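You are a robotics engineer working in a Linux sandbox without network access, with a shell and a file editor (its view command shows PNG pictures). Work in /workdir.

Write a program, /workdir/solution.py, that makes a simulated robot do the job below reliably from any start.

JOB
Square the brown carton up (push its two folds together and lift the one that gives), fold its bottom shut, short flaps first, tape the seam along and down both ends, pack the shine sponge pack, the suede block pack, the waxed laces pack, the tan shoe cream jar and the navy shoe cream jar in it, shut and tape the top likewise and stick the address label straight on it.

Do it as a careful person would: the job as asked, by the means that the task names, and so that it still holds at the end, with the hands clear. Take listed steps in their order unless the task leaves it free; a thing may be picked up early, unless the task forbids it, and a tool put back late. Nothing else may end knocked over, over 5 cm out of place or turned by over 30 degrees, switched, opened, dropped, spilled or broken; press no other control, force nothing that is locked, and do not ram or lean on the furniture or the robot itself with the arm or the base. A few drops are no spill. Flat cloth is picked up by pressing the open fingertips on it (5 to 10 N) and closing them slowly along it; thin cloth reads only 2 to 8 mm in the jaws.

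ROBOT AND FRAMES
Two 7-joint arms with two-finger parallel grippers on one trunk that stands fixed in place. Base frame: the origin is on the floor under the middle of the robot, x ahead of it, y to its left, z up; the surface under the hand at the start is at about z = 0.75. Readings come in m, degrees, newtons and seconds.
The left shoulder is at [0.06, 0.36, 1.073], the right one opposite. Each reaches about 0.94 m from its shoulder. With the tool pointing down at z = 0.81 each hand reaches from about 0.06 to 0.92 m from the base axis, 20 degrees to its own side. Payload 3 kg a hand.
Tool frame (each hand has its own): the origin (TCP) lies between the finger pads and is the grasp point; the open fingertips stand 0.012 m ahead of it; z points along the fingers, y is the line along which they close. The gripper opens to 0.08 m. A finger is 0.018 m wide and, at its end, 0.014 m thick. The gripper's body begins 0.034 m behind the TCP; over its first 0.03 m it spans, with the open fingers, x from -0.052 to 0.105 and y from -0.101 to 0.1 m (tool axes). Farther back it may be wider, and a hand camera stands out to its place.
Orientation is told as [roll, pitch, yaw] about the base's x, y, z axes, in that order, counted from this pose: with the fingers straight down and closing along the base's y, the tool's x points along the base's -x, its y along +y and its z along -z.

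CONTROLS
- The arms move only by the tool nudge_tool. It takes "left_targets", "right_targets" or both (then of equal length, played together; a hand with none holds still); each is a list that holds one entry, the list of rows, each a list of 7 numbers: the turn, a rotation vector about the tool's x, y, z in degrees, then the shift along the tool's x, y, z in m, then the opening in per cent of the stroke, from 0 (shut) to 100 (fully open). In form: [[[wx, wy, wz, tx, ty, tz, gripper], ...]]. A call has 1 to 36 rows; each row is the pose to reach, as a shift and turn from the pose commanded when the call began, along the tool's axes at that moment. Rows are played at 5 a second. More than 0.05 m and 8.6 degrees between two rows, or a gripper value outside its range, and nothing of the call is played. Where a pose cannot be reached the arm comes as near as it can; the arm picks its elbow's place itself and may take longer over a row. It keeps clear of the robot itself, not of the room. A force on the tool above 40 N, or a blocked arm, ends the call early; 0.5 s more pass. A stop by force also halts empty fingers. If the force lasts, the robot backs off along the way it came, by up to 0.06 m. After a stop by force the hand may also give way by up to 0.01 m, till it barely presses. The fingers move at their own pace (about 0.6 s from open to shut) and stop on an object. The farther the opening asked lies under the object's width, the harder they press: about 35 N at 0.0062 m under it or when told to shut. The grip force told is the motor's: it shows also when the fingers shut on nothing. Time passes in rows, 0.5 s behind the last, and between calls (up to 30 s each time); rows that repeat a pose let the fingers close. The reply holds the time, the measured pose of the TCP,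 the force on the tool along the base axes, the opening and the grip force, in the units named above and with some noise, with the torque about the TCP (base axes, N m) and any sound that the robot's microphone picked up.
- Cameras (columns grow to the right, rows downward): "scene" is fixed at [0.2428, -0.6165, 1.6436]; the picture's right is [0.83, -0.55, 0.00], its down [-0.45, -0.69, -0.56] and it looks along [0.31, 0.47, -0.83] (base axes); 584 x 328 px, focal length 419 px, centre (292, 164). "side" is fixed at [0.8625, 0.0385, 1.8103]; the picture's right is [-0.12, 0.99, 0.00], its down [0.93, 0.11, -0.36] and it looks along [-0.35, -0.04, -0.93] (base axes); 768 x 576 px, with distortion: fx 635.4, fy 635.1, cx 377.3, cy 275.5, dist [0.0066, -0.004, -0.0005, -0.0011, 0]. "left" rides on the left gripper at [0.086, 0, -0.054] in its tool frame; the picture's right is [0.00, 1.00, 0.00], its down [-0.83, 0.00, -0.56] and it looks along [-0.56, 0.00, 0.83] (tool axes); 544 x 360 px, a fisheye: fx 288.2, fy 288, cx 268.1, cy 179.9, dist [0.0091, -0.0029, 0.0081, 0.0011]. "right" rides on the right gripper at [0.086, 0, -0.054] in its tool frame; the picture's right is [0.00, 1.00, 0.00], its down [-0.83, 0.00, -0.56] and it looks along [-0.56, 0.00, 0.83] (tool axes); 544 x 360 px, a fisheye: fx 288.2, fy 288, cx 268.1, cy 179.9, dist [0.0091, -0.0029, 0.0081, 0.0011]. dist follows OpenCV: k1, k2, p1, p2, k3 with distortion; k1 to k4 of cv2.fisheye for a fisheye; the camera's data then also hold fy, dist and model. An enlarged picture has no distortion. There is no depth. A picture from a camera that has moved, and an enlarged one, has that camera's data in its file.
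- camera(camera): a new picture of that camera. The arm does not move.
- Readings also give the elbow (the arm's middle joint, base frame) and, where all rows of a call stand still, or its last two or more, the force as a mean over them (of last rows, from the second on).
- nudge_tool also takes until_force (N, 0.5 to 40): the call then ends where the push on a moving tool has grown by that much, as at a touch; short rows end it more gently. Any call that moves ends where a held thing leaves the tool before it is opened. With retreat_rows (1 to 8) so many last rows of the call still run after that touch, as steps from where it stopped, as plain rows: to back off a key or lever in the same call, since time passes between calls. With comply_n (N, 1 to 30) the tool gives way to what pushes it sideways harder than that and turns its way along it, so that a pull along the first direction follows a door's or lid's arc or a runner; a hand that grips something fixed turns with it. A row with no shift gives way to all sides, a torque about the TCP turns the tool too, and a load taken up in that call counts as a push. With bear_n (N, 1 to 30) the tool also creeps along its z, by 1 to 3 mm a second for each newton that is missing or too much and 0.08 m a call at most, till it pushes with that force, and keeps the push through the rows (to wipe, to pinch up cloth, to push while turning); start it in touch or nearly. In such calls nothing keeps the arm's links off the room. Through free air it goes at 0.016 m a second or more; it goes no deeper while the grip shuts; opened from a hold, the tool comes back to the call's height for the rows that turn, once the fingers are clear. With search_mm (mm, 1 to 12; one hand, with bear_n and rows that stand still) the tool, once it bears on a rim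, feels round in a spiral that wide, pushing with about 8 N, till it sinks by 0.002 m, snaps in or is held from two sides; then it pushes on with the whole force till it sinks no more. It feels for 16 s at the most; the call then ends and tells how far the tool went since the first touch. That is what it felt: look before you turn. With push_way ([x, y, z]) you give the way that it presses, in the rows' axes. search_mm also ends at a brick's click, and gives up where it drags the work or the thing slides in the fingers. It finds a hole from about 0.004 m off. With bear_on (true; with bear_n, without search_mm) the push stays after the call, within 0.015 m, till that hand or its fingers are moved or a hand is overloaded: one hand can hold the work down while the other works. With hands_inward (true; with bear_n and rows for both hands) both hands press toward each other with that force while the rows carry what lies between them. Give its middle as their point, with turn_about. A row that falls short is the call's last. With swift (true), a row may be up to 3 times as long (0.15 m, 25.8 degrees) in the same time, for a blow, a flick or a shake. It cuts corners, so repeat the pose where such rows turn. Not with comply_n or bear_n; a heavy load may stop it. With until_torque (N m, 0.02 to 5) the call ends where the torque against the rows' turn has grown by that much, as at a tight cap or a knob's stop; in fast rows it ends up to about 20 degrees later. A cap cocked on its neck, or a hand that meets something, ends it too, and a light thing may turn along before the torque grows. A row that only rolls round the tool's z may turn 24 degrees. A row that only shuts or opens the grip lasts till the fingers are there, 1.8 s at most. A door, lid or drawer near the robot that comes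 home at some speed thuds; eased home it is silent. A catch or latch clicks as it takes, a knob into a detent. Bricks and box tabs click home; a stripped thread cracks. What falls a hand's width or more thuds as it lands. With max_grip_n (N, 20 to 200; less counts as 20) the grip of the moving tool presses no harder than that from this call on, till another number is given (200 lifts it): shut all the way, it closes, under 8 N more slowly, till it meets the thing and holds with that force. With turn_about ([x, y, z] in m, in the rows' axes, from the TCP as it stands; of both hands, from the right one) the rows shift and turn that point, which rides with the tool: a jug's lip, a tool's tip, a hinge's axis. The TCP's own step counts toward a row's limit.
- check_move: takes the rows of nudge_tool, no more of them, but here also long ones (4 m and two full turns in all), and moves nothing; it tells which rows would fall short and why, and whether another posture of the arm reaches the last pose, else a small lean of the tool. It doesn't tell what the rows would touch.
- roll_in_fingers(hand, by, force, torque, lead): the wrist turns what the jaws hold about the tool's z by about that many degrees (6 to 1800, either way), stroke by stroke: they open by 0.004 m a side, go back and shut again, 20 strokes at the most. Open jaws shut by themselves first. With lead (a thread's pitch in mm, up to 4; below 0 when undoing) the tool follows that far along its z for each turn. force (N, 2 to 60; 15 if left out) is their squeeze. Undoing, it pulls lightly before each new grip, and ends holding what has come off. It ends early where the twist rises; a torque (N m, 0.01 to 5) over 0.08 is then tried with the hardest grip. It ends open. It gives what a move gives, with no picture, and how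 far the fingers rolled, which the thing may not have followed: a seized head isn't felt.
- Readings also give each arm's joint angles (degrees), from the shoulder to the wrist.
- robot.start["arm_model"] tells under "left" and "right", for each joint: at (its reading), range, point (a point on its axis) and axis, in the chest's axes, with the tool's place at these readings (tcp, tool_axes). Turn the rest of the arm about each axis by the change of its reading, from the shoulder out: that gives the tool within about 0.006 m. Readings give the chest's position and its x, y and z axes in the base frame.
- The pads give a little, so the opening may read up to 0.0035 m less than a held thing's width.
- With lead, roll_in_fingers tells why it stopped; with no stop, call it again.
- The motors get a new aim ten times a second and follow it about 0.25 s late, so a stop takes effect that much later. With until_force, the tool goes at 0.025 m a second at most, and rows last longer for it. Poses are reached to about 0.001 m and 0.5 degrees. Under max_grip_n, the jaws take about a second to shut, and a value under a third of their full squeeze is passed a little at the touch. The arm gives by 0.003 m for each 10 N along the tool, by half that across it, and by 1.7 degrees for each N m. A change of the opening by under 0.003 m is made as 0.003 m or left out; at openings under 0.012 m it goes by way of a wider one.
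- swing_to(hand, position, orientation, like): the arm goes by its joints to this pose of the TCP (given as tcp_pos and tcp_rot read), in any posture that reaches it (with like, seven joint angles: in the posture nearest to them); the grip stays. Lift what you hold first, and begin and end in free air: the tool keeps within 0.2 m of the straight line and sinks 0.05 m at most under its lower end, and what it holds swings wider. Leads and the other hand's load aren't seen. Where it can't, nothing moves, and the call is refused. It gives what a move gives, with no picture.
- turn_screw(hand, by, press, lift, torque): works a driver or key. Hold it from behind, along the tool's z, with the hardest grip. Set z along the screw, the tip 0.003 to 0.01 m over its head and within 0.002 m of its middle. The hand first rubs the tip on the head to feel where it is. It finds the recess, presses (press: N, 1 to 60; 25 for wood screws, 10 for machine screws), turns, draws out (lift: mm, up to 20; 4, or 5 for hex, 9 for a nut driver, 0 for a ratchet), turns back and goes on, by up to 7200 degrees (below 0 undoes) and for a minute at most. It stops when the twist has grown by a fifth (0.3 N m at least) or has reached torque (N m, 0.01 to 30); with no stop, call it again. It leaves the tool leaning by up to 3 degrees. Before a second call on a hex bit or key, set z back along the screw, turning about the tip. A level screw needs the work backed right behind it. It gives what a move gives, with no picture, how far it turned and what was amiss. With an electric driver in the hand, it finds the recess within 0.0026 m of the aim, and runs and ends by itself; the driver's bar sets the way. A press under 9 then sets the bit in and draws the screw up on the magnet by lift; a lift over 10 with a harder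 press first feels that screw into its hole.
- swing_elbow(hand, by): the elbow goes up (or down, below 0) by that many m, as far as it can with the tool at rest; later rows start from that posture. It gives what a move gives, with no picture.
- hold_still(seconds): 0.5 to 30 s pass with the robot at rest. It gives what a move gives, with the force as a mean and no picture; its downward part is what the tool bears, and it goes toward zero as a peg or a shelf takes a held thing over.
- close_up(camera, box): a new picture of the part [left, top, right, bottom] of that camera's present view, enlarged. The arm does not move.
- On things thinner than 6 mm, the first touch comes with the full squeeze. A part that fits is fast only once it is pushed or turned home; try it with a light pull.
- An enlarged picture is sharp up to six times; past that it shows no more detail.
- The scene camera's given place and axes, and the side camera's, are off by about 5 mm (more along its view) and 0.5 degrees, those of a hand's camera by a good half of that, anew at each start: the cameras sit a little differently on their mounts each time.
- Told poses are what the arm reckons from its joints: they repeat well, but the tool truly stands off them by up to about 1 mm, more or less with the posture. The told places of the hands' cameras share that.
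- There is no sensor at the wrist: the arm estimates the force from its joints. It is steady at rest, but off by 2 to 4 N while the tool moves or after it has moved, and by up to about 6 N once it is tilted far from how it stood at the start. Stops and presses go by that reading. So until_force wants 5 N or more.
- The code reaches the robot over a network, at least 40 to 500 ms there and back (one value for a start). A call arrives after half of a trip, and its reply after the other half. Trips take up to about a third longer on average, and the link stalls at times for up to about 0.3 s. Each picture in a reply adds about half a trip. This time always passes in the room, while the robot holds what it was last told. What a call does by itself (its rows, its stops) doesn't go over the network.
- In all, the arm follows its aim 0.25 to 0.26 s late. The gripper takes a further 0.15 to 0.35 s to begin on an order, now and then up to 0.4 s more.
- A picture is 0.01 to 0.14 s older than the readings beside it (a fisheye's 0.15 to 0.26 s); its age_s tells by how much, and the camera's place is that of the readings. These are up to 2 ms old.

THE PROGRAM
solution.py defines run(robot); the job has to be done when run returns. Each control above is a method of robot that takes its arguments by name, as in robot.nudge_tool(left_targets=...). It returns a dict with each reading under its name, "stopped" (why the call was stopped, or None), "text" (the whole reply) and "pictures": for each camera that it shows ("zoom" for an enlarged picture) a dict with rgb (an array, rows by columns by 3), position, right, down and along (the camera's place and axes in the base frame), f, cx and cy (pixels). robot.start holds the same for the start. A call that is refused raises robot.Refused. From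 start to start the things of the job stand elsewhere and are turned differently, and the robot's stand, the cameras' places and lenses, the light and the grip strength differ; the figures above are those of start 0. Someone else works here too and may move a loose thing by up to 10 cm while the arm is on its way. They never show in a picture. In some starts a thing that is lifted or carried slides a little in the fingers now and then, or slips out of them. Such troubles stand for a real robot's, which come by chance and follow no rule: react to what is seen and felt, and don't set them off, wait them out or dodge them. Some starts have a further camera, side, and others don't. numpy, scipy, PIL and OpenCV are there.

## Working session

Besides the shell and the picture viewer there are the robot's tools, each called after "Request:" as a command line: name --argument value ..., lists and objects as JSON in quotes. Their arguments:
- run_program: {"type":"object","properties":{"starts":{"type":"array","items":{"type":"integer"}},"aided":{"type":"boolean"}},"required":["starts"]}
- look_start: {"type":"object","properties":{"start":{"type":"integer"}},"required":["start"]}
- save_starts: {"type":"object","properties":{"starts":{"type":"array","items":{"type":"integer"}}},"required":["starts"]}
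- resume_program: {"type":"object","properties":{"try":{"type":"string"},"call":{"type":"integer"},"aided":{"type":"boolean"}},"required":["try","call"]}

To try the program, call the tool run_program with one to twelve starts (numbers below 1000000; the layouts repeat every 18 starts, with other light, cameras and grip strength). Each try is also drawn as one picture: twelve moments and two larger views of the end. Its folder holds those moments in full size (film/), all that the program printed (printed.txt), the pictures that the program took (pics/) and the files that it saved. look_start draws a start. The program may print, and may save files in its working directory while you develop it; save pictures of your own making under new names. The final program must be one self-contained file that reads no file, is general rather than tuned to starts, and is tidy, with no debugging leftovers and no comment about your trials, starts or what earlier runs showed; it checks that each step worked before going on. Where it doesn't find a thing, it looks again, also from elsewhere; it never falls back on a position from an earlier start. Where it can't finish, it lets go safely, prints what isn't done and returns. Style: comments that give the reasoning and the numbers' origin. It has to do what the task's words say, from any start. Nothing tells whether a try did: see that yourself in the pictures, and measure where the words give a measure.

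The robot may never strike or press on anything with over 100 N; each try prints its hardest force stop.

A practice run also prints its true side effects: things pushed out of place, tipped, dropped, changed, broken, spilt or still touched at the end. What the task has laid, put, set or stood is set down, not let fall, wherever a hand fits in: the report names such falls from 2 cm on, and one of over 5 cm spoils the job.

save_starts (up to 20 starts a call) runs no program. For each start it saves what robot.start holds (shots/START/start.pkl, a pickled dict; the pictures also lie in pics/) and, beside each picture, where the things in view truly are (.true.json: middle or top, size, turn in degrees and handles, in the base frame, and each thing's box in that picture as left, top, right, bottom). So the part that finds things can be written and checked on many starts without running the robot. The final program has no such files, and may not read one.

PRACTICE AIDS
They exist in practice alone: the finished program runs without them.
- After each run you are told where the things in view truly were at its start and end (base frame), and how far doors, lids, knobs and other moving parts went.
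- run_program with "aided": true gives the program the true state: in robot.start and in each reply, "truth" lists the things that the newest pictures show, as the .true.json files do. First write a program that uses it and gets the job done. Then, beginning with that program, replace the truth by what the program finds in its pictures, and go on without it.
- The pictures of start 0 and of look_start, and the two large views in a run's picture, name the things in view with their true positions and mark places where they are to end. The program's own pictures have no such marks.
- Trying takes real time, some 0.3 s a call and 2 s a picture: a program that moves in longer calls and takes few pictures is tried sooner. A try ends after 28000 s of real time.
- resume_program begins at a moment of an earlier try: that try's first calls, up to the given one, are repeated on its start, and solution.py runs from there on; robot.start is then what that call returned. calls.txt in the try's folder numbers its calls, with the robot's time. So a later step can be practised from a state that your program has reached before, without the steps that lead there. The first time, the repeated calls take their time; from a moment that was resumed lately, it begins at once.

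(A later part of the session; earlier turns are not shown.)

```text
truly, at the start (base frame, m): brown carton middle [0.538, 0.111, 0.752], turned -91.0 degrees; shine sponge pack middle [0.554, 0.326, 0.777], turned -96.0 degrees; brown carton inside top [0.494, 0.112, 0.838], turned -91.0 degrees; suede block pack middle [0.555, 0.431, 0.772], turned 0.0 degrees; waxed laces pack middle [0.447, 0.289, 0.77], turned -3.0 degrees; tan shoe cream jar middle [0.436, 0.448, 0.779], turned -93.0 degrees; navy shoe cream jar middle [0.431, 0.368, 0.779], turned -93.0 degrees; address label middle [0.507, -0.399, 0.834], turned -88.0 degrees; order board middle [0.499, 0.369, 0.754], turned -93.0 degrees; brown carton back top flap middle [0.628, -0.061, 0.762], turned to 0.0 degrees (shut 90.0, open 0.0); brown carton back wall middle [0.534, -0.059, 0.762], turned to 178.0 degrees (shut 90.0, open 0.0); brown carton right wall middle [0.534, -0.094, 0.755], turned to 2.0 degrees (shut 90.0, open 0.0); brown carton front top flap middle [0.632, 0.109, 0.752], turned to 0.0 degrees (shut 90.0, open 0.0); brown carton left top flap middle [0.629, 0.144, 0.759], turned to 0.0 degrees (shut 90.0, open 0.0); red tape gun middle [0.576, -0.24, 0.788], turned 2.0 degrees; brown carton left wall middle [0.539, 0.146, 0.759], turned to 2.0 degrees (shut 90.0, open 0.0)
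truly, at the end (base frame, m): brown carton middle [0.633, 0.098, 0.802], turned -40.0 degrees; shine sponge pack middle [0.599, 0.055, 0.771], turned 50.0 degrees; brown carton inside top [0.577, 0.032, 0.758], turned -40.0 degrees; suede block pack middle [0.599, 0.055, 0.802], turned 50.0 degrees; waxed laces pack middle [0.599, 0.055, 0.826], turned -130.0 degrees; tan shoe cream jar middle [0.549, -0.003, 0.773], turned -156.0 degrees; address label middle [0.56, -0.008, 0.855], turned -130.0 degrees; label feeder middle [0.532, -0.398, 0.796], turned -89.0 degrees; order board middle [0.499, 0.371, 0.754], turned -93.0 degrees; tape gun board middle [0.58, -0.325, 0.754], turned -88.0 degrees; canvas white lid middle [0.7, 0.36, 0.764], turned -105.0 degrees; black polish dauber middle [0.712, 0.48, 0.764], turned 10.0 degrees; canvas white tin middle [0.7, 0.36, 0.758], turned -105.0 degrees; red tape gun middle [0.578, -0.213, 0.788], turned 1.0 degrees; white-bristled dauber middle [0.713, 0.54, 0.764], turned 5.0 degrees; beige rag middle [0.542, -0.619, 0.767], its own corners [[0.553, -0.625, 0.753], [0.625, -0.666, 0.753], [0.475, -0.721, 0.757], [0.47, -0.579, 0.753]], 38% lying open
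truly, parts that move: brown carton back top flap turns from 90 (shut) to 0 (open) degrees: 0 at the start, -84.7 to 90.3 on the way, 90.2 at the end; brown carton back wall turns from 90 (shut) to 0 (open) degrees: 178 at the start, 45 to 178 on the way, 91.1 at the end; brown carton right wall turns from 90 (shut) to 0 (open) degrees: 2 at the start, 2 to 135 on the way, 88.9 at the end; brown carton front top flap turns from 90 (shut) to 0 (open) degrees: 0 at the start, 0 to 90.3 on the way, 90.2 at the end; brown carton left top flap turns from 90 (shut) to 0 (open) degrees: 0 at the start, -0.2 to 149.3 on the way, 90 at the end; brown carton left wall turns from 90 (shut) to 0 (open) degrees: 2 at the start, 2 to 135 on the way, 88.9 at the end; brown carton left bottom flap turns from 90 (shut) to 0 (open) degrees: 0 at the start, -0.4 to 150.4 on the way, 89.7 at the end; brown carton front bottom flap turns from 90 (shut) to 0 (open) degrees: 0 at the start, 0 to 90.3 on the way, 90 at the end

start 150: the program ran to its end; ended at 949 s after 434 calls; force stops 0; side effects: none; picture: runs/070_start150/film.png
truly, at the start (base frame, m): brown carton middle [0.564, 0.044, 0.752], turned -90.0 degrees; shine sponge pack middle [0.662, 0.314, 0.777], turned -90.0 degrees; brown carton inside top [0.519, 0.044, 0.838], turned -90.0 degrees; suede block pack middle [0.652, 0.419, 0.772], turned 6.0 degrees; waxed laces pack middle [0.559, 0.267, 0.77], turned 3.0 degrees; tan shoe cream jar middle [0.532, 0.424, 0.779], turned -87.0 degrees; navy shoe cream jar middle [0.535, 0.344, 0.779], turned -87.0 degrees; address label middle [0.61, -0.461, 0.834], turned -91.0 degrees; order board middle [0.602, 0.352, 0.754], turned -87.0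 degrees; brown carton back bottom flap middle [0.471, -0.126, 0.762], turned to 0.0 degrees (shut 90.0, open 0.0); brown carton front bottom flap middle [0.47, 0.043, 0.752], turned to 0.0 degrees (shut 90.0, open 0.0); brown carton left bottom flap middle [0.473, 0.079, 0.759], turned to 0.0 degrees (shut 90.0, open 0.0); brown carton back wall middle [0.565, -0.126, 0.762], turned to 178.0 degrees (shut 90.0, open 0.0); black polish dauber middle [0.812, 0.43, 0.764], turned 10.0 degrees; canvas white lid middle [0.8, 0.31, 0.764], turned -105.0 degrees; brown carton left wall middle [0.563, 0.079, 0.759], turned to 2.0 degrees (shut 90.0, open 0.0)
truly, at the end (base frame, m): brown carton middle [0.634, 0.032, 0.802], turned -40.0 degrees; shine sponge pack middle [0.602, -0.012, 0.771], turned 50.0 degrees; brown carton inside top [0.579, -0.034, 0.758], turned -40.0 degrees; suede block pack middle [0.601, -0.012, 0.802], turned 50.0 degrees; waxed laces pack middle [0.601, -0.012, 0.826], turned -130.0 degrees; tan shoe cream jar middle [0.55, -0.073, 0.773], turned -150.0 degrees; navy shoe cream jar middle [0.55, -0.074, 0.813], turned -150.0 degrees; address label middle [0.559, -0.071, 0.855], turned -130.0 degrees; label feeder middle [0.636, -0.461, 0.796], turned -91.0 degrees; order board middle [0.602, 0.352, 0.754], turned -87.0 degrees; tape gun board middle [0.686, -0.39, 0.754], turned -91.0 degrees; red tape gun middle [0.689, -0.278, 0.788], turned -1.0 degrees; black polish dauber middle [0.812, 0.43, 0.764], turned 10.0 degrees; brown carton right top flap middle [0.64, -0.086, 0.849], turned to 90.0 degrees (shut 90.0, open 0.0); white-bristled dauber middle [0.813, 0.49, 0.764], turned 5.0 degrees; brown carton back top flap middle [0.553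, -0.07, 0.853], turned to 90.2 degrees (shut 90.0, open 0.0)
truly, parts that move: brown carton back bottom flap turns from 90 (shut) to 0 (open) degrees: 0 at the start, -3.3 to 90.3 on the way, 90 at the end; brown carton front bottom flap turns from 90 (shut) to 0 (open) degrees: 0 at the start, 0 to 90.3 on the way, 90 at the end; brown carton left bottom flap turns from 90 (shut) to 0 (open) degrees: 0 at the start, -0.1 to 149.9 on the way, 89.7 at the end; brown carton back wall turns from 90 (shut) to 0 (open) degrees: 178 at the start, 45 to 178 on the way, 90.9 at the end; brown carton left wall turns from 90 (shut) to 0 (open) degrees: 2 at the start, 2 to 135 on the way, 89.1 at the end; brown carton left top flap turns from 90 (shut) to 0 (open) degrees: 0 at the start, -0.6 to 148.1 on the way, 90 at the end; brown carton back top flap turns from 90 (shut) to 0 (open) degrees: 0 at the start, -85.3 to 90.3 on the way, 90.2 at the end; brown carton front top flap turns from 90 (shut) to 0 (open) degrees: 0 at the start, 0 to 90.3 on the way, 90.2 at the end

start 151: the program ran to its end; ended at 975 s after 434 calls; force stops 0; side effects: none; picture: runs/070_start151/film.png
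truly, at the start (base frame, m): brown carton middle [0.68, 0.003, 0.752], turned -91.0 degrees; shine sponge pack middle [0.652, 0.234, 0.777], turned -89.0 degrees; brown carton inside top [0.636, 0.003, 0.838], turned -91.0 degrees; suede block pack middle [0.64, 0.339, 0.772], turned 7.0 degrees; waxed laces pack middle [0.549, 0.185, 0.77], turned 4.0 degrees; tan shoe cream jar middle [0.52, 0.341, 0.779], turned -86.0 degrees; navy shoe cream jar middle [0.525, 0.262, 0.779], turned -86.0 degrees; address label middle [0.657, -0.531, 0.834], turned -88.0 degrees; brown carton back bottom flap middle [0.585, -0.166, 0.762], turned to 0.0 degrees (shut 90.0, open 0.0); order board middle [0.592, 0.271, 0.754], turned -86.0 degrees; brown carton back wall middle [0.679, -0.167, 0.762], turned to 178.0 degrees (shut 90.0, open 0.0); brown carton front bottom flap middle [0.586, 0.003, 0.752], turned to 0.0 degrees (shut 90.0, open 0.0); brown carton back top flap middle [0.772, -0.168, 0.762], turned to 0.0 degrees (shut 90.0, open 0.0); brown carton left bottom flap middle [0.591, 0.039, 0.759], turned to 0.0 degrees (shut 90.0, open 0.0); brown carton left wall middle [0.681, 0.038, 0.759], turned to 2.0 degrees (shut 90.0, open 0.0); red tape gun middle [0.726, -0.372, 0.788], turned 2.0 degrees
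truly, at the end (base frame, m): brown carton middle [0.634, 0.025, 0.802], turned -40.0 degrees; shine sponge pack middle [0.6, -0.019, 0.771], turned 50.0 degrees; brown carton inside top [0.578, -0.042, 0.758], turned -40.0 degrees; suede block pack middle [0.601, -0.019, 0.802], turned 50.0 degrees; waxed laces pack middle [0.602, -0.018, 0.826], turned -130.0 degrees; tan shoe cream jar middle [0.55, -0.08, 0.773], turned -149.0 degrees; navy shoe cream jar middle [0.55, -0.079, 0.813], turned -149.0 degrees; address label middle [0.561, -0.078, 0.855], turned -131.0 degrees; label feeder middle [0.683, -0.531, 0.796], turned -88.0 degrees; red tape gun middle [0.729, -0.346, 0.788], turned 1.0 degrees; order board middle [0.592, 0.271, 0.754], turned -86.0 degrees; tape gun board middle [0.73, -0.457, 0.754], turned -88.0 degrees; brown carton right top flap middle [0.639, -0.094, 0.849], turned to 90.7 degrees (shut 90.0, open 0.0); brown carton back top flap middle [0.553, -0.078, 0.853], turned to 90.2 degrees (shut 90.0, open 0.0); white-bristled dauber middle [0.813, 0.44, 0.764], turned 5.0 degrees; black polish dauber middle [0.812, 0.38, 0.764], turned 10.0 degrees
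truly, parts that move: brown carton back bottom flap turns from 90 (shut) to 0 (open) degrees: 0 at the start, -3.3 to 90.3 on the way, 90 at the end; brown carton back wall turns from 90 (shut) to 0 (open) degrees: 178 at the start, 45 to 178 on the way, 91.4 at the end; brown carton front bottom flap turns from 90 (shut) to 0 (open) degrees: 0 at the start, 0 to 90.3 on the way, 90 at the end; brown carton back top flap turns from 90 (shut) to 0 (open) degrees: 0 at the start, -84.9 to 90.3 on the way, 90.2 at the end; brown carton left bottom flap turns from 90 (shut) to 0 (open) degrees: 0 at the start, -0.3 to 149.9 on the way, 89.7 at the end; brown carton left wall turns from 90 (shut) to 0 (open) degrees: 2 at the start, 2 to 135 on the way, 88.6 at the end; brown carton left top flap turns from 90 (shut) to 0 (open) degrees: 0 at the start, -0.3 to 148.4 on the way, 90 at the end; brown carton front top flap turns from 90 (shut) to 0 (open) degrees: 0 at the start, 0 to 90.3 on the way, 90.2 at the end

start 152: the program ran to its end; ended at 961 s after 434 calls; force stops 0; side effects: none; picture: runs/070_start152/film.png
truly, at the start (base frame, m): brown carton middle [0.684, 0.01, 0.752], turned -94.0 degrees; shine sponge pack middle [0.65, 0.243, 0.777], turned -100.0 degrees; brown carton inside top [0.639, 0.013, 0.838], turned -94.0 degrees; suede block pack middle [0.658, 0.348, 0.772], turned -4.0 degrees; waxed laces pack middle [0.541, 0.213, 0.77], turned -7.0 degrees; tan shoe cream jar middle [0.54, 0.373, 0.779], turned -97.0 degrees; navy shoe cream jar middle [0.53, 0.293, 0.779], turned -97.0 degrees; address label middle [0.579, -0.512, 0.834], turned -91.0 degrees; order board middle [0.598, 0.29, 0.754], turned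 -97.0 degrees; black polish dauber middle [0.812, 0.38, 0.764], turned 10.0 degrees; canvas white lid middle [0.8, 0.26, 0.764], turned -105.0 degrees; brown carton back bottom flap middle [0.578, -0.152, 0.762], turned to 0.0 degrees (shut 90.0, open 0.0); canvas white tin middle [0.8, 0.26, 0.758], turned -105.0 degrees; brown carton right bottom flap middle [0.579, -0.188, 0.755], turned to -0.0 degrees (shut 90.0, open 0.0); white-bristled dauber middle [0.813, 0.44, 0.764], turned 5.0 degrees; brown carton back wall middle [0.671, -0.159, 0.762], turned to 178.0 degrees (shut 90.0, open 0.0)
truly, at the end (base frame, m): brown carton middle [0.632, 0.026, 0.802], turned -40.0 degrees; shine sponge pack middle [0.597, -0.02, 0.771], turned 49.0 degrees; brown carton inside top [0.576, -0.041, 0.758], turned -40.0 degrees; suede block pack middle [0.598, -0.019, 0.802], turned 49.0 degrees; waxed laces pack middle [0.597, -0.02, 0.826], turned -131.0 degrees; tan shoe cream jar middle [0.548, -0.081, 0.773], turned -160.0 degrees; navy shoe cream jar middle [0.546, -0.081, 0.813], turned -160.0 degrees; address label middle [0.559, -0.079, 0.855], turned -131.0 degrees; label feeder middle [0.605, -0.512, 0.796], turned -91.0 degrees; red tape gun middle [0.655, -0.328, 0.788], turned -1.0 degrees; tape gun board middle [0.655, -0.441, 0.754], turned -91.0 degrees; order board middle [0.598, 0.29, 0.754], turned -97.0 degrees; white-bristled dauber middle [0.813, 0.44, 0.764], turned 5.0 degrees; brown carton right top flap middle [0.637, -0.093, 0.848], turned to 91.2 degrees (shut 90.0, open 0.0); black polish dauber middle [0.812, 0.38, 0.764], turned 10.0 degrees; brown carton back top flap middle [0.549, -0.076, 0.853], turned to 90.2 degrees (shut 90.0, open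 0.0)
truly, parts that move: brown carton back bottom flap turns from 90 (shut) to 0 (open) degrees: 0 at the start, -3.3 to 90.3 on the way, 90 at the end; brown carton right bottom flap turns from 90 (shut) to 0 (open) degrees: -0 at the start, -0.2 to 147.7 on the way, 89.7 at the end; brown carton back wall turns from 90 (shut) to 0 (open) degrees: 178 at the start, 45 to 178 on the way, 90.9 at the end; brown carton left bottom flap turns from 90 (shut) to 0 (open) degrees: 0 at the start, -0.6 to 149.7 on the way, 89.7 at the end; brown carton front bottom flap turns from 90 (shut) to 0 (open) degrees: 0 at the start, 0 to 90.3 on the way, 90 at the end; brown carton left wall turns from 90 (shut) to 0 (open) degrees: 2 at the start, 2 to 135 on the way, 89.1 at the end; brown carton left top flap turns from 90 (shut) to 0 (open) degrees: 0 at the start, -0.6 to 148.8 on the way, 90 at the end; brown carton back top flap turns from 90 (shut) to 0 (open) degrees: 0 at the start, -85.2 to 90.3 on the way, 90.2 at the end

start 153: the program ran to its end; ended at 1016 s after 468 calls; force stops 0; side effects: none; picture: runs/070_start153/film.png
truly, at the start (base frame, m): brown carton middle [0.632, 0.055, 0.752], turned -88.0 degrees; shine sponge pack middle [0.66, 0.271, 0.777], turned -96.0 degrees; brown carton inside top [0.587, 0.053, 0.838], turned -88.0 degrees; suede block pack middle [0.661, 0.376, 0.772], turned 0.0 degrees; waxed laces pack middle [0.552, 0.234, 0.77], turned -3.0 degrees; tan shoe cream jar middle [0.542, 0.393, 0.779], turned -93.0 degrees; navy shoe cream jar middle [0.537, 0.314, 0.779], turned -93.0 degrees; address label middle [0.611, -0.455, 0.834], turned -92.0 degrees; brown carton back bottom flap middle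 [0.545, -0.119, 0.762], turned to 0.0 degrees (shut 90.0, open 0.0); brown carton right bottom flap middle [0.55, -0.154, 0.755], turned to -0.0 degrees (shut 90.0, open 0.0); brown carton back wall middle [0.639, -0.115, 0.762], turned to 178.0 degrees (shut 90.0, open 0.0); brown carton back top flap middle [0.733, -0.111, 0.762], turned to 0.0 degrees (shut 90.0, open 0.0); brown carton front bottom flap middle [0.538, 0.051, 0.752], turned to 0.0 degrees (shut 90.0, open 0.0); brown carton left bottom flap middle [0.54, 0.086, 0.759], turned to 0.0 degrees (shut 90.0, open 0.0); red tape gun middle [0.689, -0.3, 0.788], turned -2.0 degrees; brown carton left wall middle [0.63, 0.09, 0.759], turned to 2.0 degrees (shut 90.0, open 0.0)
truly, at the end (base frame, m): brown carton middle [0.632, 0.037, 0.802], turned -40.0 degrees; shine sponge pack middle [0.597, -0.007, 0.771], turned 50.0 degrees; brown carton inside top [0.576, -0.029, 0.758], turned -40.0 degrees; suede block pack middle [0.597, -0.008, 0.802], turned 50.0 degrees; waxed laces pack middle [0.598, -0.007, 0.826], turned -131.0 degrees; tan shoe cream jar middle [0.547, -0.066, 0.773], turned -156.0 degrees; navy shoe cream jar middle [0.546, -0.067, 0.813], turned -156.0 degrees; address label middle [0.56, -0.066, 0.855], turned -131.0 degrees; label feeder middle [0.637, -0.455, 0.796], turned -92.0 degrees; order board middle [0.605, 0.315, 0.754], turned -93.0 degrees; tape gun board middle [0.688, -0.385, 0.754], turned -92.0 degrees; red tape gun middle [0.692, -0.273, 0.788], turned -2.0 degrees; black polish dauber middle [0.812, 0.43, 0.764], turned 10.0 degrees; white-bristled dauber middle [0.813, 0.49, 0.764], turned 5.0 degrees; beige rag middle [0.642, -0.669, 0.767], its own corners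 [[0.653, -0.675, 0.753], [0.725, -0.716, 0.753], [0.574, -0.772, 0.757], [0.57, -0.629, 0.753]], 38% lying open; brown carton right top flap middle [0.636, -0.081, 0.849], turned to 90.0 degrees (shut 90.0, open 0.0)
truly, parts that move: brown carton back bottom flap turns from 90 (shut) to 0 (open) degrees: 0 at the start, -3.4 to 90.3 on the way, 90 at the end; brown carton right bottom flap turns from 90 (shut) to 0 (open) degrees: -0 at the start, -0.3 to 147.5 on the way, 89.7 at the end; brown carton back wall turns from 90 (shut) to 0 (open) degrees: 178 at the start, 45 to 178 on the way, 90.7 at the end; brown carton back top flap turns from 90 (shut) to 0 (open) degrees: 0 at the start, -84.7 to 90.3 on the way, 90.2 at the end; brown carton front bottom flap turns from 90 (shut) to 0 (open) degrees: 0 at the start, 0 to 90.3 on the way, 90 at the end; brown carton left bottom flap turns from 90 (shut) to 0 (open) degrees: 0 at the start, -0.4 to 149 on the way, 89.7 at the end; brown carton left wall turns from 90 (shut) to 0 (open) degrees: 2 at the start, 2 to 135 on the way, 89.3 at the end; brown carton left top flap turns from 90 (shut) to 0 (open) degrees: 0 at the start, -0.2 to 148.2 on the way, 90 at the end

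start 154: the program ran to its end; ended at 1032 s after 449 calls; force stops 0; side effects: order navy broken; spilled 38 ml or g; order navy was dropped, not set down; something was spilt; navy shoe cream jar was let fall 6078 cm into its place; picture: runs/070_start154/film.png
truly, at the start (base frame, m): brown carton middle [0.578, 0.055, 0.752], turned -90.0 degrees; shine sponge pack middle [0.613, 0.28, 0.777], turned -93.0 degrees; brown carton inside top [0.533, 0.055, 0.838], turned -90.0 degrees; suede block pack middle [0.608, 0.385, 0.772], turned 3.0 degrees; waxed laces pack middle [0.508, 0.237, 0.77], turned 0.0 degrees; tan shoe cream jar middle [0.488, 0.395, 0.779], turned -90.0 degrees; navy shoe cream jar middle [0.488, 0.315, 0.779], turned -90.0 degrees; address label middle [0.54, -0.477, 0.834], turned -90.0 degrees; order board middle [0.555, 0.32, 0.754], turned -90.0 degrees; brown carton back bottom flap middle [0.484, -0.115, 0.762], turned to 0.0 degrees (shut 90.0, open 0.0); brown carton back wall middle [0.578, -0.115, 0.762], turned to 178.0 degrees (shut 90.0, open 0.0); brown carton front bottom flap middle [0.484, 0.055, 0.752], turned to 0.0 degrees (shut 90.0, open 0.0); brown carton left bottom flap middle [0.488, 0.09, 0.759], turned to 0.0 degrees (shut 90.0, open 0.0); brown carton right wall middle [0.578, -0.15, 0.755], turned to 2.0 degrees (shut 90.0, open 0.0); brown carton left wall middle [0.578, 0.09, 0.759], turned to 2.0 degrees (shut 90.0, open 0.0); black polish dauber middle [0.762, 0.43, 0.764], turned 10.0 degrees
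truly, at the end (base frame, m): brown carton middle [0.67, -0.013, 0.802], turned -91.0 degrees; shine sponge pack middle [0.609, -0.013, 0.772], turned -1.0 degrees; brown carton inside top [0.583, -0.011, 0.758], turned -91.0 degrees; suede block pack middle [0.62, -0.014, 0.803], turned 179.0 degrees; waxed laces pack middle [0.619, -0.014, 0.827], turned 179.0 degrees; tan shoe cream jar middle [0.535, -0.012, 0.773], turned 152.0 degrees; navy shoe cream jar middle [7.419, -1.848, -60.005], turned -69.0 degrees; address label middle [0.54, -0.477, 0.834], turned -90.0 degrees; label feeder middle [0.566, -0.477, 0.796], turned -90.0 degrees; brown carton right top flap middle [0.58, -0.134, 0.892], turned to 0.1 degrees (shut 90.0, open 0.0); red tape gun middle [0.616, -0.292, 0.788], turned 0.0 degrees; tape gun board middle [0.615, -0.405, 0.754], turned -90.0 degrees; order board middle [0.555, 0.32, 0.754], turned -90.0 degrees; brown carton left top flap middle [0.586, 0.108, 0.892], turned to 1.3 degrees (shut 90.0, open 0.0); black polish dauber middle [0.762, 0.43, 0.764], turned 10.0 degrees; white-bristled dauber middle [0.763, 0.49, 0.764], turned 5.0 degrees
truly, parts that move: brown carton back bottom flap turns from 90 (shut) to 0 (open) degrees: 0 at the start, -3.3 to 90.3 on the way, 90 at the end; brown carton back wall turns from 90 (shut) to 0 (open) degrees: 178 at the start, 45 to 178 on the way, 91.2 at the end; brown carton front bottom flap turns from 90 (shut) to 0 (open) degrees: 0 at the start, 0 to 90.3 on the way, 90.1 at the end; brown carton left bottom flap turns from 90 (shut) to 0 (open) degrees: 0 at the start, -0.3 to 151.2 on the way, 89.8 at the end; brown carton right wall turns from 90 (shut) to 0 (open) degrees: 2 at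 the start, 2 to 135 on the way, 88.8 at the end; brown carton left wall turns from 90 (shut) to 0 (open) degrees: 2 at the start, 2 to 135 on the way, 88.8 at the end; brown carton left top flap turns from 90 (shut) to 0 (open) degrees: 0 at the start, -0.3 to 1.3 on the way, 1.3 at the end; brown carton back top flap turns from 90 (shut) to 0 (open) degrees: 0 at the start, -84.9 to 1.3 on the way, -47.5 at the end
Stopped, as the navy shoe cream jar was not found. Not done: pack the goods, fold its top shut, tape its top, stick the label on.

start 155: the program ran to its end; ended at 1269 s after 542 calls; force stops 0; side effects: none; picture: runs/070_start155/film.png
truly, at the start (base frame, m): brown carton middle [0.683, 0.116, 0.752], turned -84.0 degrees; shine sponge pack middle [0.698, 0.342, 0.777], turned -92.0 degrees; brown carton inside top [0.639, 0.111, 0.838], turned -84.0 degrees; suede block pack middle [0.69, 0.447, 0.772], turned 4.0 degrees; waxed laces pack middle [0.594, 0.297, 0.77], turned 1.0 degrees; tan shoe cream jar middle [0.57, 0.454, 0.779], turned -89.0 degrees; navy shoe cream jar middle [0.572, 0.374, 0.779], turned -89.0 degrees; address label middle [0.671, -0.406, 0.834], turned -91.0 degrees; brown carton back bottom flap middle [0.607, -0.063, 0.762], turned to 0.0 degrees (shut 90.0, open 0.0); brown carton right bottom flap middle [0.614, -0.097, 0.755], turned to -0.0 degrees (shut 90.0, open 0.0); brown carton back wall middle [0.7, -0.053, 0.762], turned to 178.0 degrees (shut 90.0, open 0.0); brown carton front bottom flap middle [0.59, 0.106, 0.752], turned to 0.0 degrees (shut 90.0, open 0.0); brown carton left bottom flap middle [0.59, 0.142, 0.759], turned to 0.0 degrees (shut 90.0, open 0.0); brown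 carton left wall middle [0.679, 0.151, 0.759], turned to 2.0 degrees (shut 90.0, open 0.0); brown carton back top flap middle [0.794, -0.044, 0.762], turned to 0.0 degrees (shut 90.0, open 0.0); brown carton front top flap middle [0.776, 0.125, 0.752], turned to 0.0 degrees (shut 90.0, open 0.0)
truly, at the end (base frame, m): brown carton middle [0.661, 0.084, 0.802], turned -40.0 degrees; shine sponge pack middle [0.627, 0.041, 0.771], turned 50.0 degrees; suede block pack middle [0.627, 0.04, 0.802], turned 50.0 degrees; waxed laces pack middle [0.626, 0.041, 0.826], turned -129.0 degrees; tan shoe cream jar middle [0.578, -0.02, 0.773], turned -151.0 degrees; navy shoe cream jar middle [0.577, -0.019, 0.813], turned -155.0 degrees; address label middle [0.671, -0.406, 0.834], turned -91.0 degrees; label feeder middle [0.697, -0.407, 0.796], turned -91.0 degrees; order board middle [0.639, 0.381, 0.754], turned -89.0 degrees; tape gun board middle [0.748, -0.336, 0.754], turned -91.0 degrees; beige rag middle [0.692, -0.619, 0.767], its own corners [[0.703, -0.625, 0.753], [0.775, -0.666, 0.753], [0.625, -0.721, 0.757], [0.62, -0.579, 0.753]], 38% lying open; brown carton left top flap middle [0.547, 0.067, 0.849], turned to 90.6 degrees (shut 90.0, open 0.0)
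truly, parts that move: brown carton back bottom flap turns from 90 (shut) to 0 (open) degrees: 0 at the start, -3.2 to 90.3 on the way, 90 at the end; brown carton right bottom flap turns from 90 (shut) to 0 (open) degrees: -0 at the start, -0.5 to 148.8 on the way, 89.8 at the end; brown carton back wall turns from 90 (shut) to 0 (open) degrees: 178 at the start, 45 to 178 on the way, 91 at the end; brown carton front bottom flap turns from 90 (shut) to 0 (open) degrees: 0 at the start, 0 to 90.3 on the way, 90 at the end; brown carton left bottom flap turns from 90 (shut) to 0 (open) degrees: 0 at the start, -0.5 to 151.2 on the way, 89.8 at the end; brown carton left wall turns from 90 (shut) to 0 (open) degrees: 2 at the start, 2 to 135 on the way, 89 at the end; brown carton back top flap turns from 90 (shut) to 0 (open) degrees: 0 at the start, -85.9 to 90.3 on the way, 90.2 at the end; brown carton front top flap turns from 90 (shut) to 0 (open) degrees: 0 at the start, 0 to 90.3 on the way, 90.3 at the end
Stopped, as it did not take. Not done: tape its top, stick the label on.

start 156: the program ran to its end; ended at 1101 s after 472 calls; force stops 0; side effects: none; picture: runs/070_start156/film.png
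truly, at the start (base frame, m): brown carton middle [0.761, 0.0, 0.752], turned -88.0 degrees; shine sponge pack middle [0.763, 0.236, 0.777], turned -93.0 degrees; brown carton inside top [0.717, -0.002, 0.838], turned -88.0 degrees; suede block pack middle [0.758, 0.341, 0.772], turned 3.0 degrees; waxed laces pack middle [0.658, 0.194, 0.77], turned 0.0 degrees; tan shoe cream jar middle [0.638, 0.352, 0.779], turned -90.0 degrees; navy shoe cream jar middle [0.638, 0.272, 0.779], turned -90.0 degrees; address label middle [0.681, -0.508, 0.834], turned -92.0 degrees; brown carton back bottom flap middle [0.675, -0.174, 0.762], turned to 0.0 degrees (shut 90.0, open 0.0); brown carton back wall middle [0.769, -0.17, 0.762], turned to 178.0 degrees (shut 90.0, open 0.0); order board middle [0.705, 0.276, 0.754], turned -90.0 degrees; red tape gun middle [0.759, -0.353, 0.788], turned -2.0 degrees; brown carton front bottom flap middle [0.668, -0.004, 0.752], turned to 0.0 degrees (shut 90.0, open 0.0); brown carton left bottom flap middle [0.67, 0.031, 0.759], turned to 0.0 degrees (shut 90.0, open 0.0); brown carton back top flap middle [0.862, -0.166, 0.762], turned to 0.0 degrees (shut 90.0, open 0.0); brown carton left wall middle [0.76, 0.035, 0.759], turned to 2.0 degrees (shut 90.0, open 0.0)
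truly, at the end (base frame, m): brown carton middle [0.704, 0.022, 0.802], turned -40.0 degrees; shine sponge pack middle [0.672, -0.022, 0.771], turned 50.0 degrees; brown carton inside top [0.648, -0.044, 0.758], turned -40.0 degrees; suede block pack middle [0.671, -0.022, 0.802], turned 50.0 degrees; waxed laces pack middle [0.672, -0.022, 0.826], turned -130.0 degrees; tan shoe cream jar middle [0.621, -0.082, 0.773], turned -157.0 degrees; navy shoe cream jar middle [0.621, -0.082, 0.813], turned -154.0 degrees; address label middle [0.632, -0.083, 0.855], turned -131.0 degrees; label feeder middle [0.707, -0.508, 0.796], turned -92.0 degrees; red tape gun middle [0.761, -0.325, 0.788], turned -2.0 degrees; tape gun board middle [0.758, -0.438, 0.754], turned -92.0 degrees; order board middle [0.705, 0.276, 0.754], turned -90.0 degrees; brown carton back top flap middle [0.623, -0.08, 0.853], turned to 90.2 degrees (shut 90.0, open 0.0)
truly, parts that move: brown carton back bottom flap turns from 90 (shut) to 0 (open) degrees: 0 at the start, -3.3 to 90.3 on the way, 90 at the end; brown carton back wall turns from 90 (shut) to 0 (open) degrees: 178 at the start, 45 to 178 on the way, 91.3 at the end; brown carton front bottom flap turns from 90 (shut) to 0 (open) degrees: 0 at the start, 0 to 90.3 on the way, 90 at the end; brown carton left bottom flap turns from 90 (shut) to 0 (open) degrees: 0 at the start, 0 to 148.1 on the way, 89.7 at the end; brown carton back top flap turns from 90 (shut) to 0 (open) degrees: 0 at the start, -84.7 to 90.3 on the way, 90.2 at the end; brown carton left wall turns from 90 (shut) to 0 (open) degrees: 2 at the start, 2 to 135 on the way, 88.7 at the end; brown carton left top flap turns from 90 (shut) to 0 (open) degrees: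 0 at the start, -0.9 to 146.3 on the way, 90 at the end; brown carton front top flap turns from 90 (shut) to 0 (open) degrees: 0 at the start, 0 to 90.3 on the way, 90.2 at the end

start 157: the program ran to its end; ended at 1040 s after 468 calls; force stops 1, the hardest at 40 N; side effects: none; picture: runs/070_start157/film.png
truly, at the start (base frame, m): brown carton middle [0.659, 0.02, 0.752], turned -97.0 degrees; shine sponge pack middle [0.661, 0.24, 0.777], turned -94.0 degrees; brown carton inside top [0.615, 0.025, 0.838], turned -97.0 degrees; suede block pack middle [0.658, 0.346, 0.772], turned 2.0 degrees; waxed laces pack middle [0.555, 0.199, 0.77], turned -1.0 degrees; tan shoe cream jar middle [0.538, 0.358, 0.779], turned -91.0 degrees; navy shoe cream jar middle [0.537, 0.278, 0.779], turned -91.0 degrees; address label middle [0.637, -0.517, 0.834], turned -85.0 degrees; brown carton back wall middle [0.638, -0.149, 0.762], turned to 178.0 degrees (shut 90.0, open 0.0); order board middle [0.604, 0.281, 0.754], turned -91.0 degrees; brown carton back bottom flap middle [0.545, -0.137, 0.762], turned to 0.0 degrees (shut 90.0, open 0.0); brown carton right wall middle [0.634, -0.184, 0.755], turned to 2.0 degrees (shut 90.0, open 0.0); brown carton right bottom flap middle [0.544, -0.172, 0.755], turned to -0.0 degrees (shut 90.0, open 0.0); brown carton back top flap middle [0.731, -0.16, 0.762], turned to 0.0 degrees (shut 90.0, open 0.0); brown carton front bottom flap middle [0.566, 0.032, 0.752], turned to 0.0 degrees (shut 90.0, open 0.0); red tape gun middle [0.697, -0.354, 0.788], turned 5.0 degrees
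truly, at the end (base frame, m): brown carton middle [0.632, 0.026, 0.802], turned -40.0 degrees; shine sponge pack middle [0.596, -0.019, 0.771], turned 50.0 degrees; brown carton inside top [0.576, -0.041, 0.758], turned -40.0 degrees; suede block pack middle [0.597, -0.019, 0.802], turned 50.0 degrees; waxed laces pack middle [0.597, -0.019, 0.826], turned -130.0 degrees; tan shoe cream jar middle [0.546, -0.081, 0.773], turned -156.0 degrees; navy shoe cream jar middle [0.546, -0.081, 0.813], turned -155.0 degrees; address label middle [0.557, -0.077, 0.855], turned -130.0 degrees; label feeder middle [0.662, -0.514, 0.796], turned -85.0 degrees; red tape gun middle [0.697, -0.328, 0.788], turned 5.0 degrees; order board middle [0.604, 0.281, 0.754], turned -91.0 degrees; tape gun board middle [0.705, -0.439, 0.754], turned -85.0 degrees; white-bristled dauber middle [0.813, 0.44, 0.764], turned 5.0 degrees; brown carton right top flap middle [0.637, -0.092, 0.849], turned to 90.0 degrees (shut 90.0, open 0.0); black polish dauber middle [0.812, 0.38, 0.764], turned 10.0 degrees; brown carton back top flap middle [0.55, -0.076, 0.853], turned to 90.2 degrees (shut 90.0, open 0.0)
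truly, parts that move: brown carton back wall turns from 90 (shut) to 0 (open) degrees: 178 at the start, 45 to 178 on the way, 90.8 at the end; brown carton back bottom flap turns from 90 (shut) to 0 (open) degrees: 0 at the start, -3.3 to 90.3 on the way, 90 at the end; brown carton right wall turns from 90 (shut) to 0 (open) degrees: 2 at the start, 2 to 135 on the way, 89.2 at the end; brown carton right bottom flap turns from 90 (shut) to 0 (open) degrees: -0 at the start, -0.4 to 147 on the way, 89.7 at the end; brown carton back top flap turns from 90 (shut) to 0 (open) degrees: 0 at the start, -86.2 to 90.3 on the way, 90.2 at the end; brown carton front bottom flap turns from 90 (shut) to 0 (open) degrees: 0 at the start, 0 to 90.3 on the way, 90 at the end; brown carton left bottom flap turns from 90 (shut) to 0 (open) degrees: 0 at the start, -0.5 to 150.7 on the way, 89.7 at the end; brown carton left wall turns from 90 (shut) to 0 (open) degrees: 2 at the start, 2 to 135 on the way, 89.2 at the end
```

```bash
cd /workdir; ls; ls runs | tail -15; wc -l solution.py src/*.py; cat runs/070_start154/printed.txt; cat runs/070_start155/printed.txt
```

```text
__pycache__
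dev
log.txt
pics
runs
shots
solution.py
src
start0
tmp
067_start137
068_start137
069_start137
070_start146
070_start147
070_start148
070_start149
070_start150
070_start151
070_start152
070_start153
070_start154
070_start155
070_start156
070_start157
  1797 solution.py
   317 src/a_core.py
   531 src/b_see.py
   581 src/c_moves.py
   368 src/d_job.py
  3594 total
Stopped, as the navy shoe cream jar was not found. Not done: pack the goods, fold its top shut, tape its top, stick the label on.
Stopped, as it did not take. Not done: tape its top, stick the label on.
```

```bash
cd /workdir; cat src/a_core.py
```

```text
"""Make up a carton, pack the order in it, tape it shut and label it.

The flat carton is opened on its side, stood on its head, squared, shut and taped. Then it is turned
over, packed, shut, taped and labelled. All things are found with the two hand cameras. The robot
looks before each step, once more from just above the work, and again afterwards; a step that did
not take is repeated from what is seen then.
"""
import itertools
import math
import time
from functools import partial
from typing import NamedTuple

import cv2
import numpy as np
from scipy import optimize
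from scipy.spatial.transform import Rotation


# ---------------------------------------------------------------------------------------------
# Small geometry helpers (metres and degrees, base frame)
# ---------------------------------------------------------------------------------------------

def V(*values):
    return np.array(values, float)


X, Y, Z = np.eye(3)
DOWN = np.diag([-1.0, 1.0, -1.0])       # tool axes at roll = pitch = yaw = 0


def sind(a):
    return math.sin(math.radians(a))


def cosd(a):
    return math.cos(math.radians(a))


def norm(v):
    return float(np.linalg.norm(v))


def unit(v):
    return np.asarray(v, float) / np.linalg.norm(v)


def ramp(v, lo, hi):
    """0 below lo, 1 above hi, linear between."""
    return min(1.0, max(0.0, (v - lo) / (hi - lo)))


def wrap(a, period=360.0):
    return (a + period / 2) % period - period / 2


def heading(yaw):
    return V(cosd(yaw), sind(yaw), 0)


def at(p, z):
    """The point above or below p at height z."""
    return V(p[0], p[1], z)


def rot(axis, deg):
    return Rotation.from_rotvec(unit(axis) * math.radians(deg)).as_matrix()


def angle_between(A, B):
    return math.degrees(Rotation.from_matrix(A.T @ B).magnitude())


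def hand(fingers, camera):
    """Tool axes with the fingers along `fingers` and the camera's side (tool x) toward `camera`."""
    z = unit(fingers)
    x = unit(camera - z * (camera @ z))
    return np.column_stack([x, np.cross(z, x), z])


def leaning(toward, deg):
    """Direction of the fingers when the wrist leans by deg from upright toward `toward`."""
    return -toward * sind(deg) - Z * cosd(deg)


# ---------------------------------------------------------------------------------------------
# The arms
# ---------------------------------------------------------------------------------------------

HANDS = ('left', 'right')
SIDE = {'left': 1, 'right': -1}
SHOULDER = {h: V(0.06, 0.36 * SIDE[h], 1.073) for h in HANDS}
# Link vectors as they follow from robot.start['arm_model']; the left arm reads joints 1, 3, 5, 7 mirrored.
UPPER_ARM, FOREARM, WRIST_TO_TCP = V(0.0825, 0, 0.316), V(-0.0825, 0, 0.384), V(-0.088, 0, 0.2071)
JOINT_SIGN = {'left': V(-1, 1, -1, 1, -1, 1, -1), 'right': np.ones(7)}
JOINT_RANGE = V((-164, 164), (-99, 99), (-164, 164), (6, 174), (-164, 164), (-33, 179), (-209, 119))
TIP = 0.012             # fingertips ahead of the TCP
FINGER_HALF = 0.009     # half a finger's width (tool x)
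FINGER_THICK = 0.014    # a finger's thickness at its end (tool y)
PER_CENT = 0.0008       # of the gripper's stroke
PARK = {h: V(0.55, 0.42 * SIDE[h], 1.13) for h in HANDS}    # out to its side, over everything


def Ry(a):
    return V((math.cos(a), 0, math.sin(a)), (0, 1, 0), (-math.sin(a), 0, math.cos(a)))


def Rz(a):
    return V((math.cos(a), -math.sin(a), 0), (math.sin(a), math.cos(a), 0), (0, 0, 1))


def postures(h, p, R, swivel):
    """The joint angles that reach a pose with the elbow at this swivel (0 is elbow up, 90 is out
    to its side). For each angle of joint 7 the wrist and the elbow follow in closed form; the
    angles sought are those at which the axes of joints 5 and 6 come out square to each other."""
    a, b = norm(UPPER_ARM), norm(FOREARM)
    bend = [math.atan2(v[0], v[2]) for v in (UPPER_ARM, FOREARM)]

    def links(q7):
        R6 = R @ Rz(-q7)
        reach = p - R6 @ WRIST_TO_TCP - SHOULDER[h]
        far = norm(reach)
        if not 0.15 < far < a + b - 0.002:
            return None
        along = reach / far
        up = unit(Z - along * along[2])
        out = up * cosd(swivel) - SIDE[h] * np.cross(along, up) * sind(swivel)
        rise = math.acos((a * a + far * far - b * b) / (2 * a * far))
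        upper, axis = along * math.cos(rise) + out * math.sin(rise), np.cross(out, along)
        R3 = np.column_stack([np.cross(axis, upper), axis, upper]) @ Ry(-bend[0])
        q4 = math.acos((far * far - a * a - b * b) / (2 * a * b)) + bend[0] - bend[1]
        return R3, q4, (R3 @ Ry(q4)).T @ R6

    grid = np.radians(np.arange(-210.0, 211.0, 4.0))
    skew = [found and found[2][2, 1] for found in map(links, grid)]
    for i in range(len(grid) - 1):
        if skew[i] is None or skew[i + 1] is None or skew[i] * skew[i + 1] > 0:
            continue
        q7 = grid[i] + (grid[i + 1] - grid[i]) * skew[i] / (skew[i] - skew[i + 1])
        R3, q4, W = links(q7)
        for s in (1, -1):
            q = [math.atan2(s * R3[1, 2], s * R3[0, 2]), s * math.acos(np.clip(R3[2, 2], -1, 1)),
                 math.atan2(s * R3[2, 1], -s * R3[2, 0]), q4, math.atan2(-W[0, 1], W[1, 1]),
                 math.atan2(-W[2, 0], W[2, 2]), q7]
            q = np.degrees(q) * JOINT_SIGN[h]
            if np.all(q > JOINT_RANGE[:, 0] + 4) and np.all(q < JOINT_RANGE[:, 1] - 4) and abs(q[0]) < 140:
                yield q


def reaches(h, p, R, swivel):
    return any(True for _ in postures(h, p, R, swivel))


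class Failed(Exception):
    """A step did not work; the text says why."""


class Moved(Failed):
    """A thing is no longer where it was seen."""


class Dropped(Failed):
    """A thing has slipped out of the jaws."""


class Blocked(Failed):
    """The fingers have come down on something."""


class Rig:
    """Keeps the pose last commanded for each hand and turns base-frame poses into rows."""

    def __init__(self, robot):
        self.robot = robot
        self.last = robot.start
        self.p, self.R, self.g = {}, {}, {}
        for h in HANDS:
            self.sync(h)
            self.g[h] = min(100.0, self.width(h) / PER_CENT)

    def pos(self, h):
        return V(*self.last[h + '_tcp_pos'])

    def axes(self, h):
        return Rotation.from_euler('xyz', self.last[h + '_tcp_rot'], degrees=True).as_matrix() @ DOWN

    def force(self, h):
        return V(*self.last[h + '_ft_force'])

    def torque(self, h):
        return V(*self.last[h + '_torque'])

    def width(self, h):
        return self.last[h + '_grip_width']

    def sync(self, h):
        self.p[h], self.R[h] = self.pos(h), self.axes(h)

    def wait(self, seconds):
        self.last = self.robot.hold_still(seconds=seconds)

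    def play(self, paths, **options):
        """One nudge_tool call. Returns why it stopped, which only a guarded move may."""
        rows = {h + '_targets': [[[float(v) for v in np.r_[
            np.degrees(Rotation.from_matrix(self.R[h].T @ R).as_rotvec()), self.R[h].T @ (p - self.p[h]), g]]
            for p, R, g in path]] for h, path in paths.items()}
        self.last = self.robot.nudge_tool(**rows, **options)
        stopped = self.last['stopped']
        short = False
        for h, path in paths.items():
            self.p[h], self.R[h], self.g[h] = path[-1]
            # A loaded arm gives way (0.003 m per 10 N, 1.7 degrees per N m); more than that is a miss.
            miss = norm(self.pos(h) - self.p[h]) - 0.0004 * norm(self.force(h))
            turn_miss = angle_between(self.axes(h), self.R[h]) - 2 * norm(self.torque(h))
            if stopped or 'bear_n' in options:
                self.sync(h)
            elif miss > 0.005 or turn_miss > 3:
                self.sync(h)
                short = short or miss > 0.015 or turn_miss > 6
        if stopped and 'left the tool' in stopped:
            raise Dropped('a thing slipped out of the jaws')
        if short or (stopped and 'until_force' not in options):
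            raise Failed(f'a move did not get through ({stopped or "it fell short"})')
        return stopped

    def go(self, left=None, right=None, step=0.04, turn=7.0, hold=0, **options):
        """Move one hand or both in step through waypoints (position, axes, opening); None keeps a
        part. step and turn are the most that one row (0.2 s) may do; hold repeats the last row."""
        ways = {h: w if isinstance(w, list) else [w] for h, w in zip(HANDS, (left, right)) if w is not None}
        now = {h: (self.p[h], self.R[h], self.g[h]) for h in ways}
        paths = {h: [] for h in ways}
        for i in range(max(len(w) for w in ways.values())):
            goal, spin, count = {}, {}, 1
            for h, way in ways.items():
                given = tuple(way[min(i, len(way) - 1)]) + (None,) * 3
                goal[h] = tuple(old if new is None else new for old, new in zip(now[h], given))
                spin[h] = Rotation.from_matrix(now[h][1].T @ goal[h][1]).as_rotvec()
                count = max(count, math.ceil(norm(goal[h][0] - now[h][0]) / step - 1e-6),
                            math.ceil(math.degrees(norm(spin[h])) / turn - 1e-6))
            for h in ways:
                for k in np.arange(1, count + 1) / count:
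                    paths[h].append((now[h][0] + (goal[h][0] - now[h][0]) * k,
                                     now[h][1] @ Rotation.from_rotvec(spin[h] * k).as_matrix(), goal[h][2]))
            now = goal
        for path in paths.values():
            path += path[-1:] * hold
        for first in range(0, len(path), 36):
            stopped = self.play({h: rows[first:first + 36] for h, rows in paths.items()}, **options)
            if stopped:
                return stopped
        return None

    def follow(self, steps, **options):
        """As go, through a list of {hand: waypoint}."""
        return self.go(**{h: [step[h] for step in steps] for h in steps[0]}, **options)

    def swing(self, h, p, R, swivel, detour=True):
        """Go by the joints, in free air, into the posture with this swivel and the wrist bent the
        usual way: the moves that follow then stay clear of the joints' ends and of a straight wrist."""
        found = [(abs(off) + 2 * max(0, 15 - q[5]) + max(0, 10 - q[1]), q)
                 for off in (0, -8, 8, -16, 16, -30, 30, -45) for q in postures(h, p, R, swivel + off)]
        if not found:
            raise Failed('a pose is out of reach')
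        like = min(found, key=lambda f: f[0])[1]
        rpy = Rotation.from_matrix(R @ DOWN.T).as_euler('xyz', degrees=True)
        try:
            self.last = self.robot.swing_to(hand=h, position=p.tolist(), orientation=rpy.tolist(), like=like.tolist())
        except self.robot.Refused as why:
            if not detour:
                raise Failed(f'a swing was refused ({why})') from why
            self.swing(h, PARK[h] + Z * 0.1, DOWN, 50, False)
            return self.swing(h, p, R, swivel, False)
        self.p[h], self.R[h] = p, R
        if self.last['stopped'] or norm(self.pos(h) - p) > 0.01:
            self.sync(h)
            raise Failed('a swing did not get through')

    def elbow(self, h, joint2):
        """With the tool at rest, raise or lower the elbow till joint 2 reads about this (90 is level)."""
        by = UPPER_ARM[2] * (cosd(joint2) - cosd(abs(self.last[h + '_joint angles'][1])))
        if abs(by) > 0.012:
            self.last = self.robot.swing_elbow(hand=h, by=by)

    def swing_both(self, poses, swivel):
        for h in HANDS:
            self.swing(h, *poses[h][:2], swivel)

    def park(self, h):
        if norm(self.p[h] - PARK[h]) > 0.01:
            self.swing(h, PARK[h], DOWN, 55)

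    def reach(self, h, p, R=None):
        """The last bit of the way to a thing, guarded. 10 N is well over the force reading's error."""
        if self.go(**{h: (p, R)}, step=0.01, until_force=10):
            raise Blocked('the fingers met something on their way')

    def holds(self, h, width):
        """The pads give by up to 0.0035 m, but shut on nothing the jaws read under 0.001."""
        return max(0.0015, width - 0.005) < self.width(h) < width + 0.004

    def expect(self, h, width, what):
        if not self.holds(h, width):
            raise Dropped(f'{what} is not in the jaws')

    def set_down(self, *hands):
        """Lower whatever hangs in these hands till it stands."""
        drop = min(self.p[h][2] for h in hands) - TABLE - 0.04
        self.go(**{h: (self.p[h] - Z * drop,) for h in hands}, step=0.005, until_force=8)

    def release(self):
        self.go(**{h: (None, None, min(100, (self.width(h) + 0.02) / PER_CENT)) for h in HANDS}, hold=3)

    def rise(self, h):
        """Back out along the fingers, then up over the highest flap."""
        back = self.p[h] - self.R[h][:, 2] * 0.05
        if self.p[h][2] < 1.015:
            self.go(**{h: [(back,), (at(back, max(back[2], 1.05)),)]}, step=0.02)
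```

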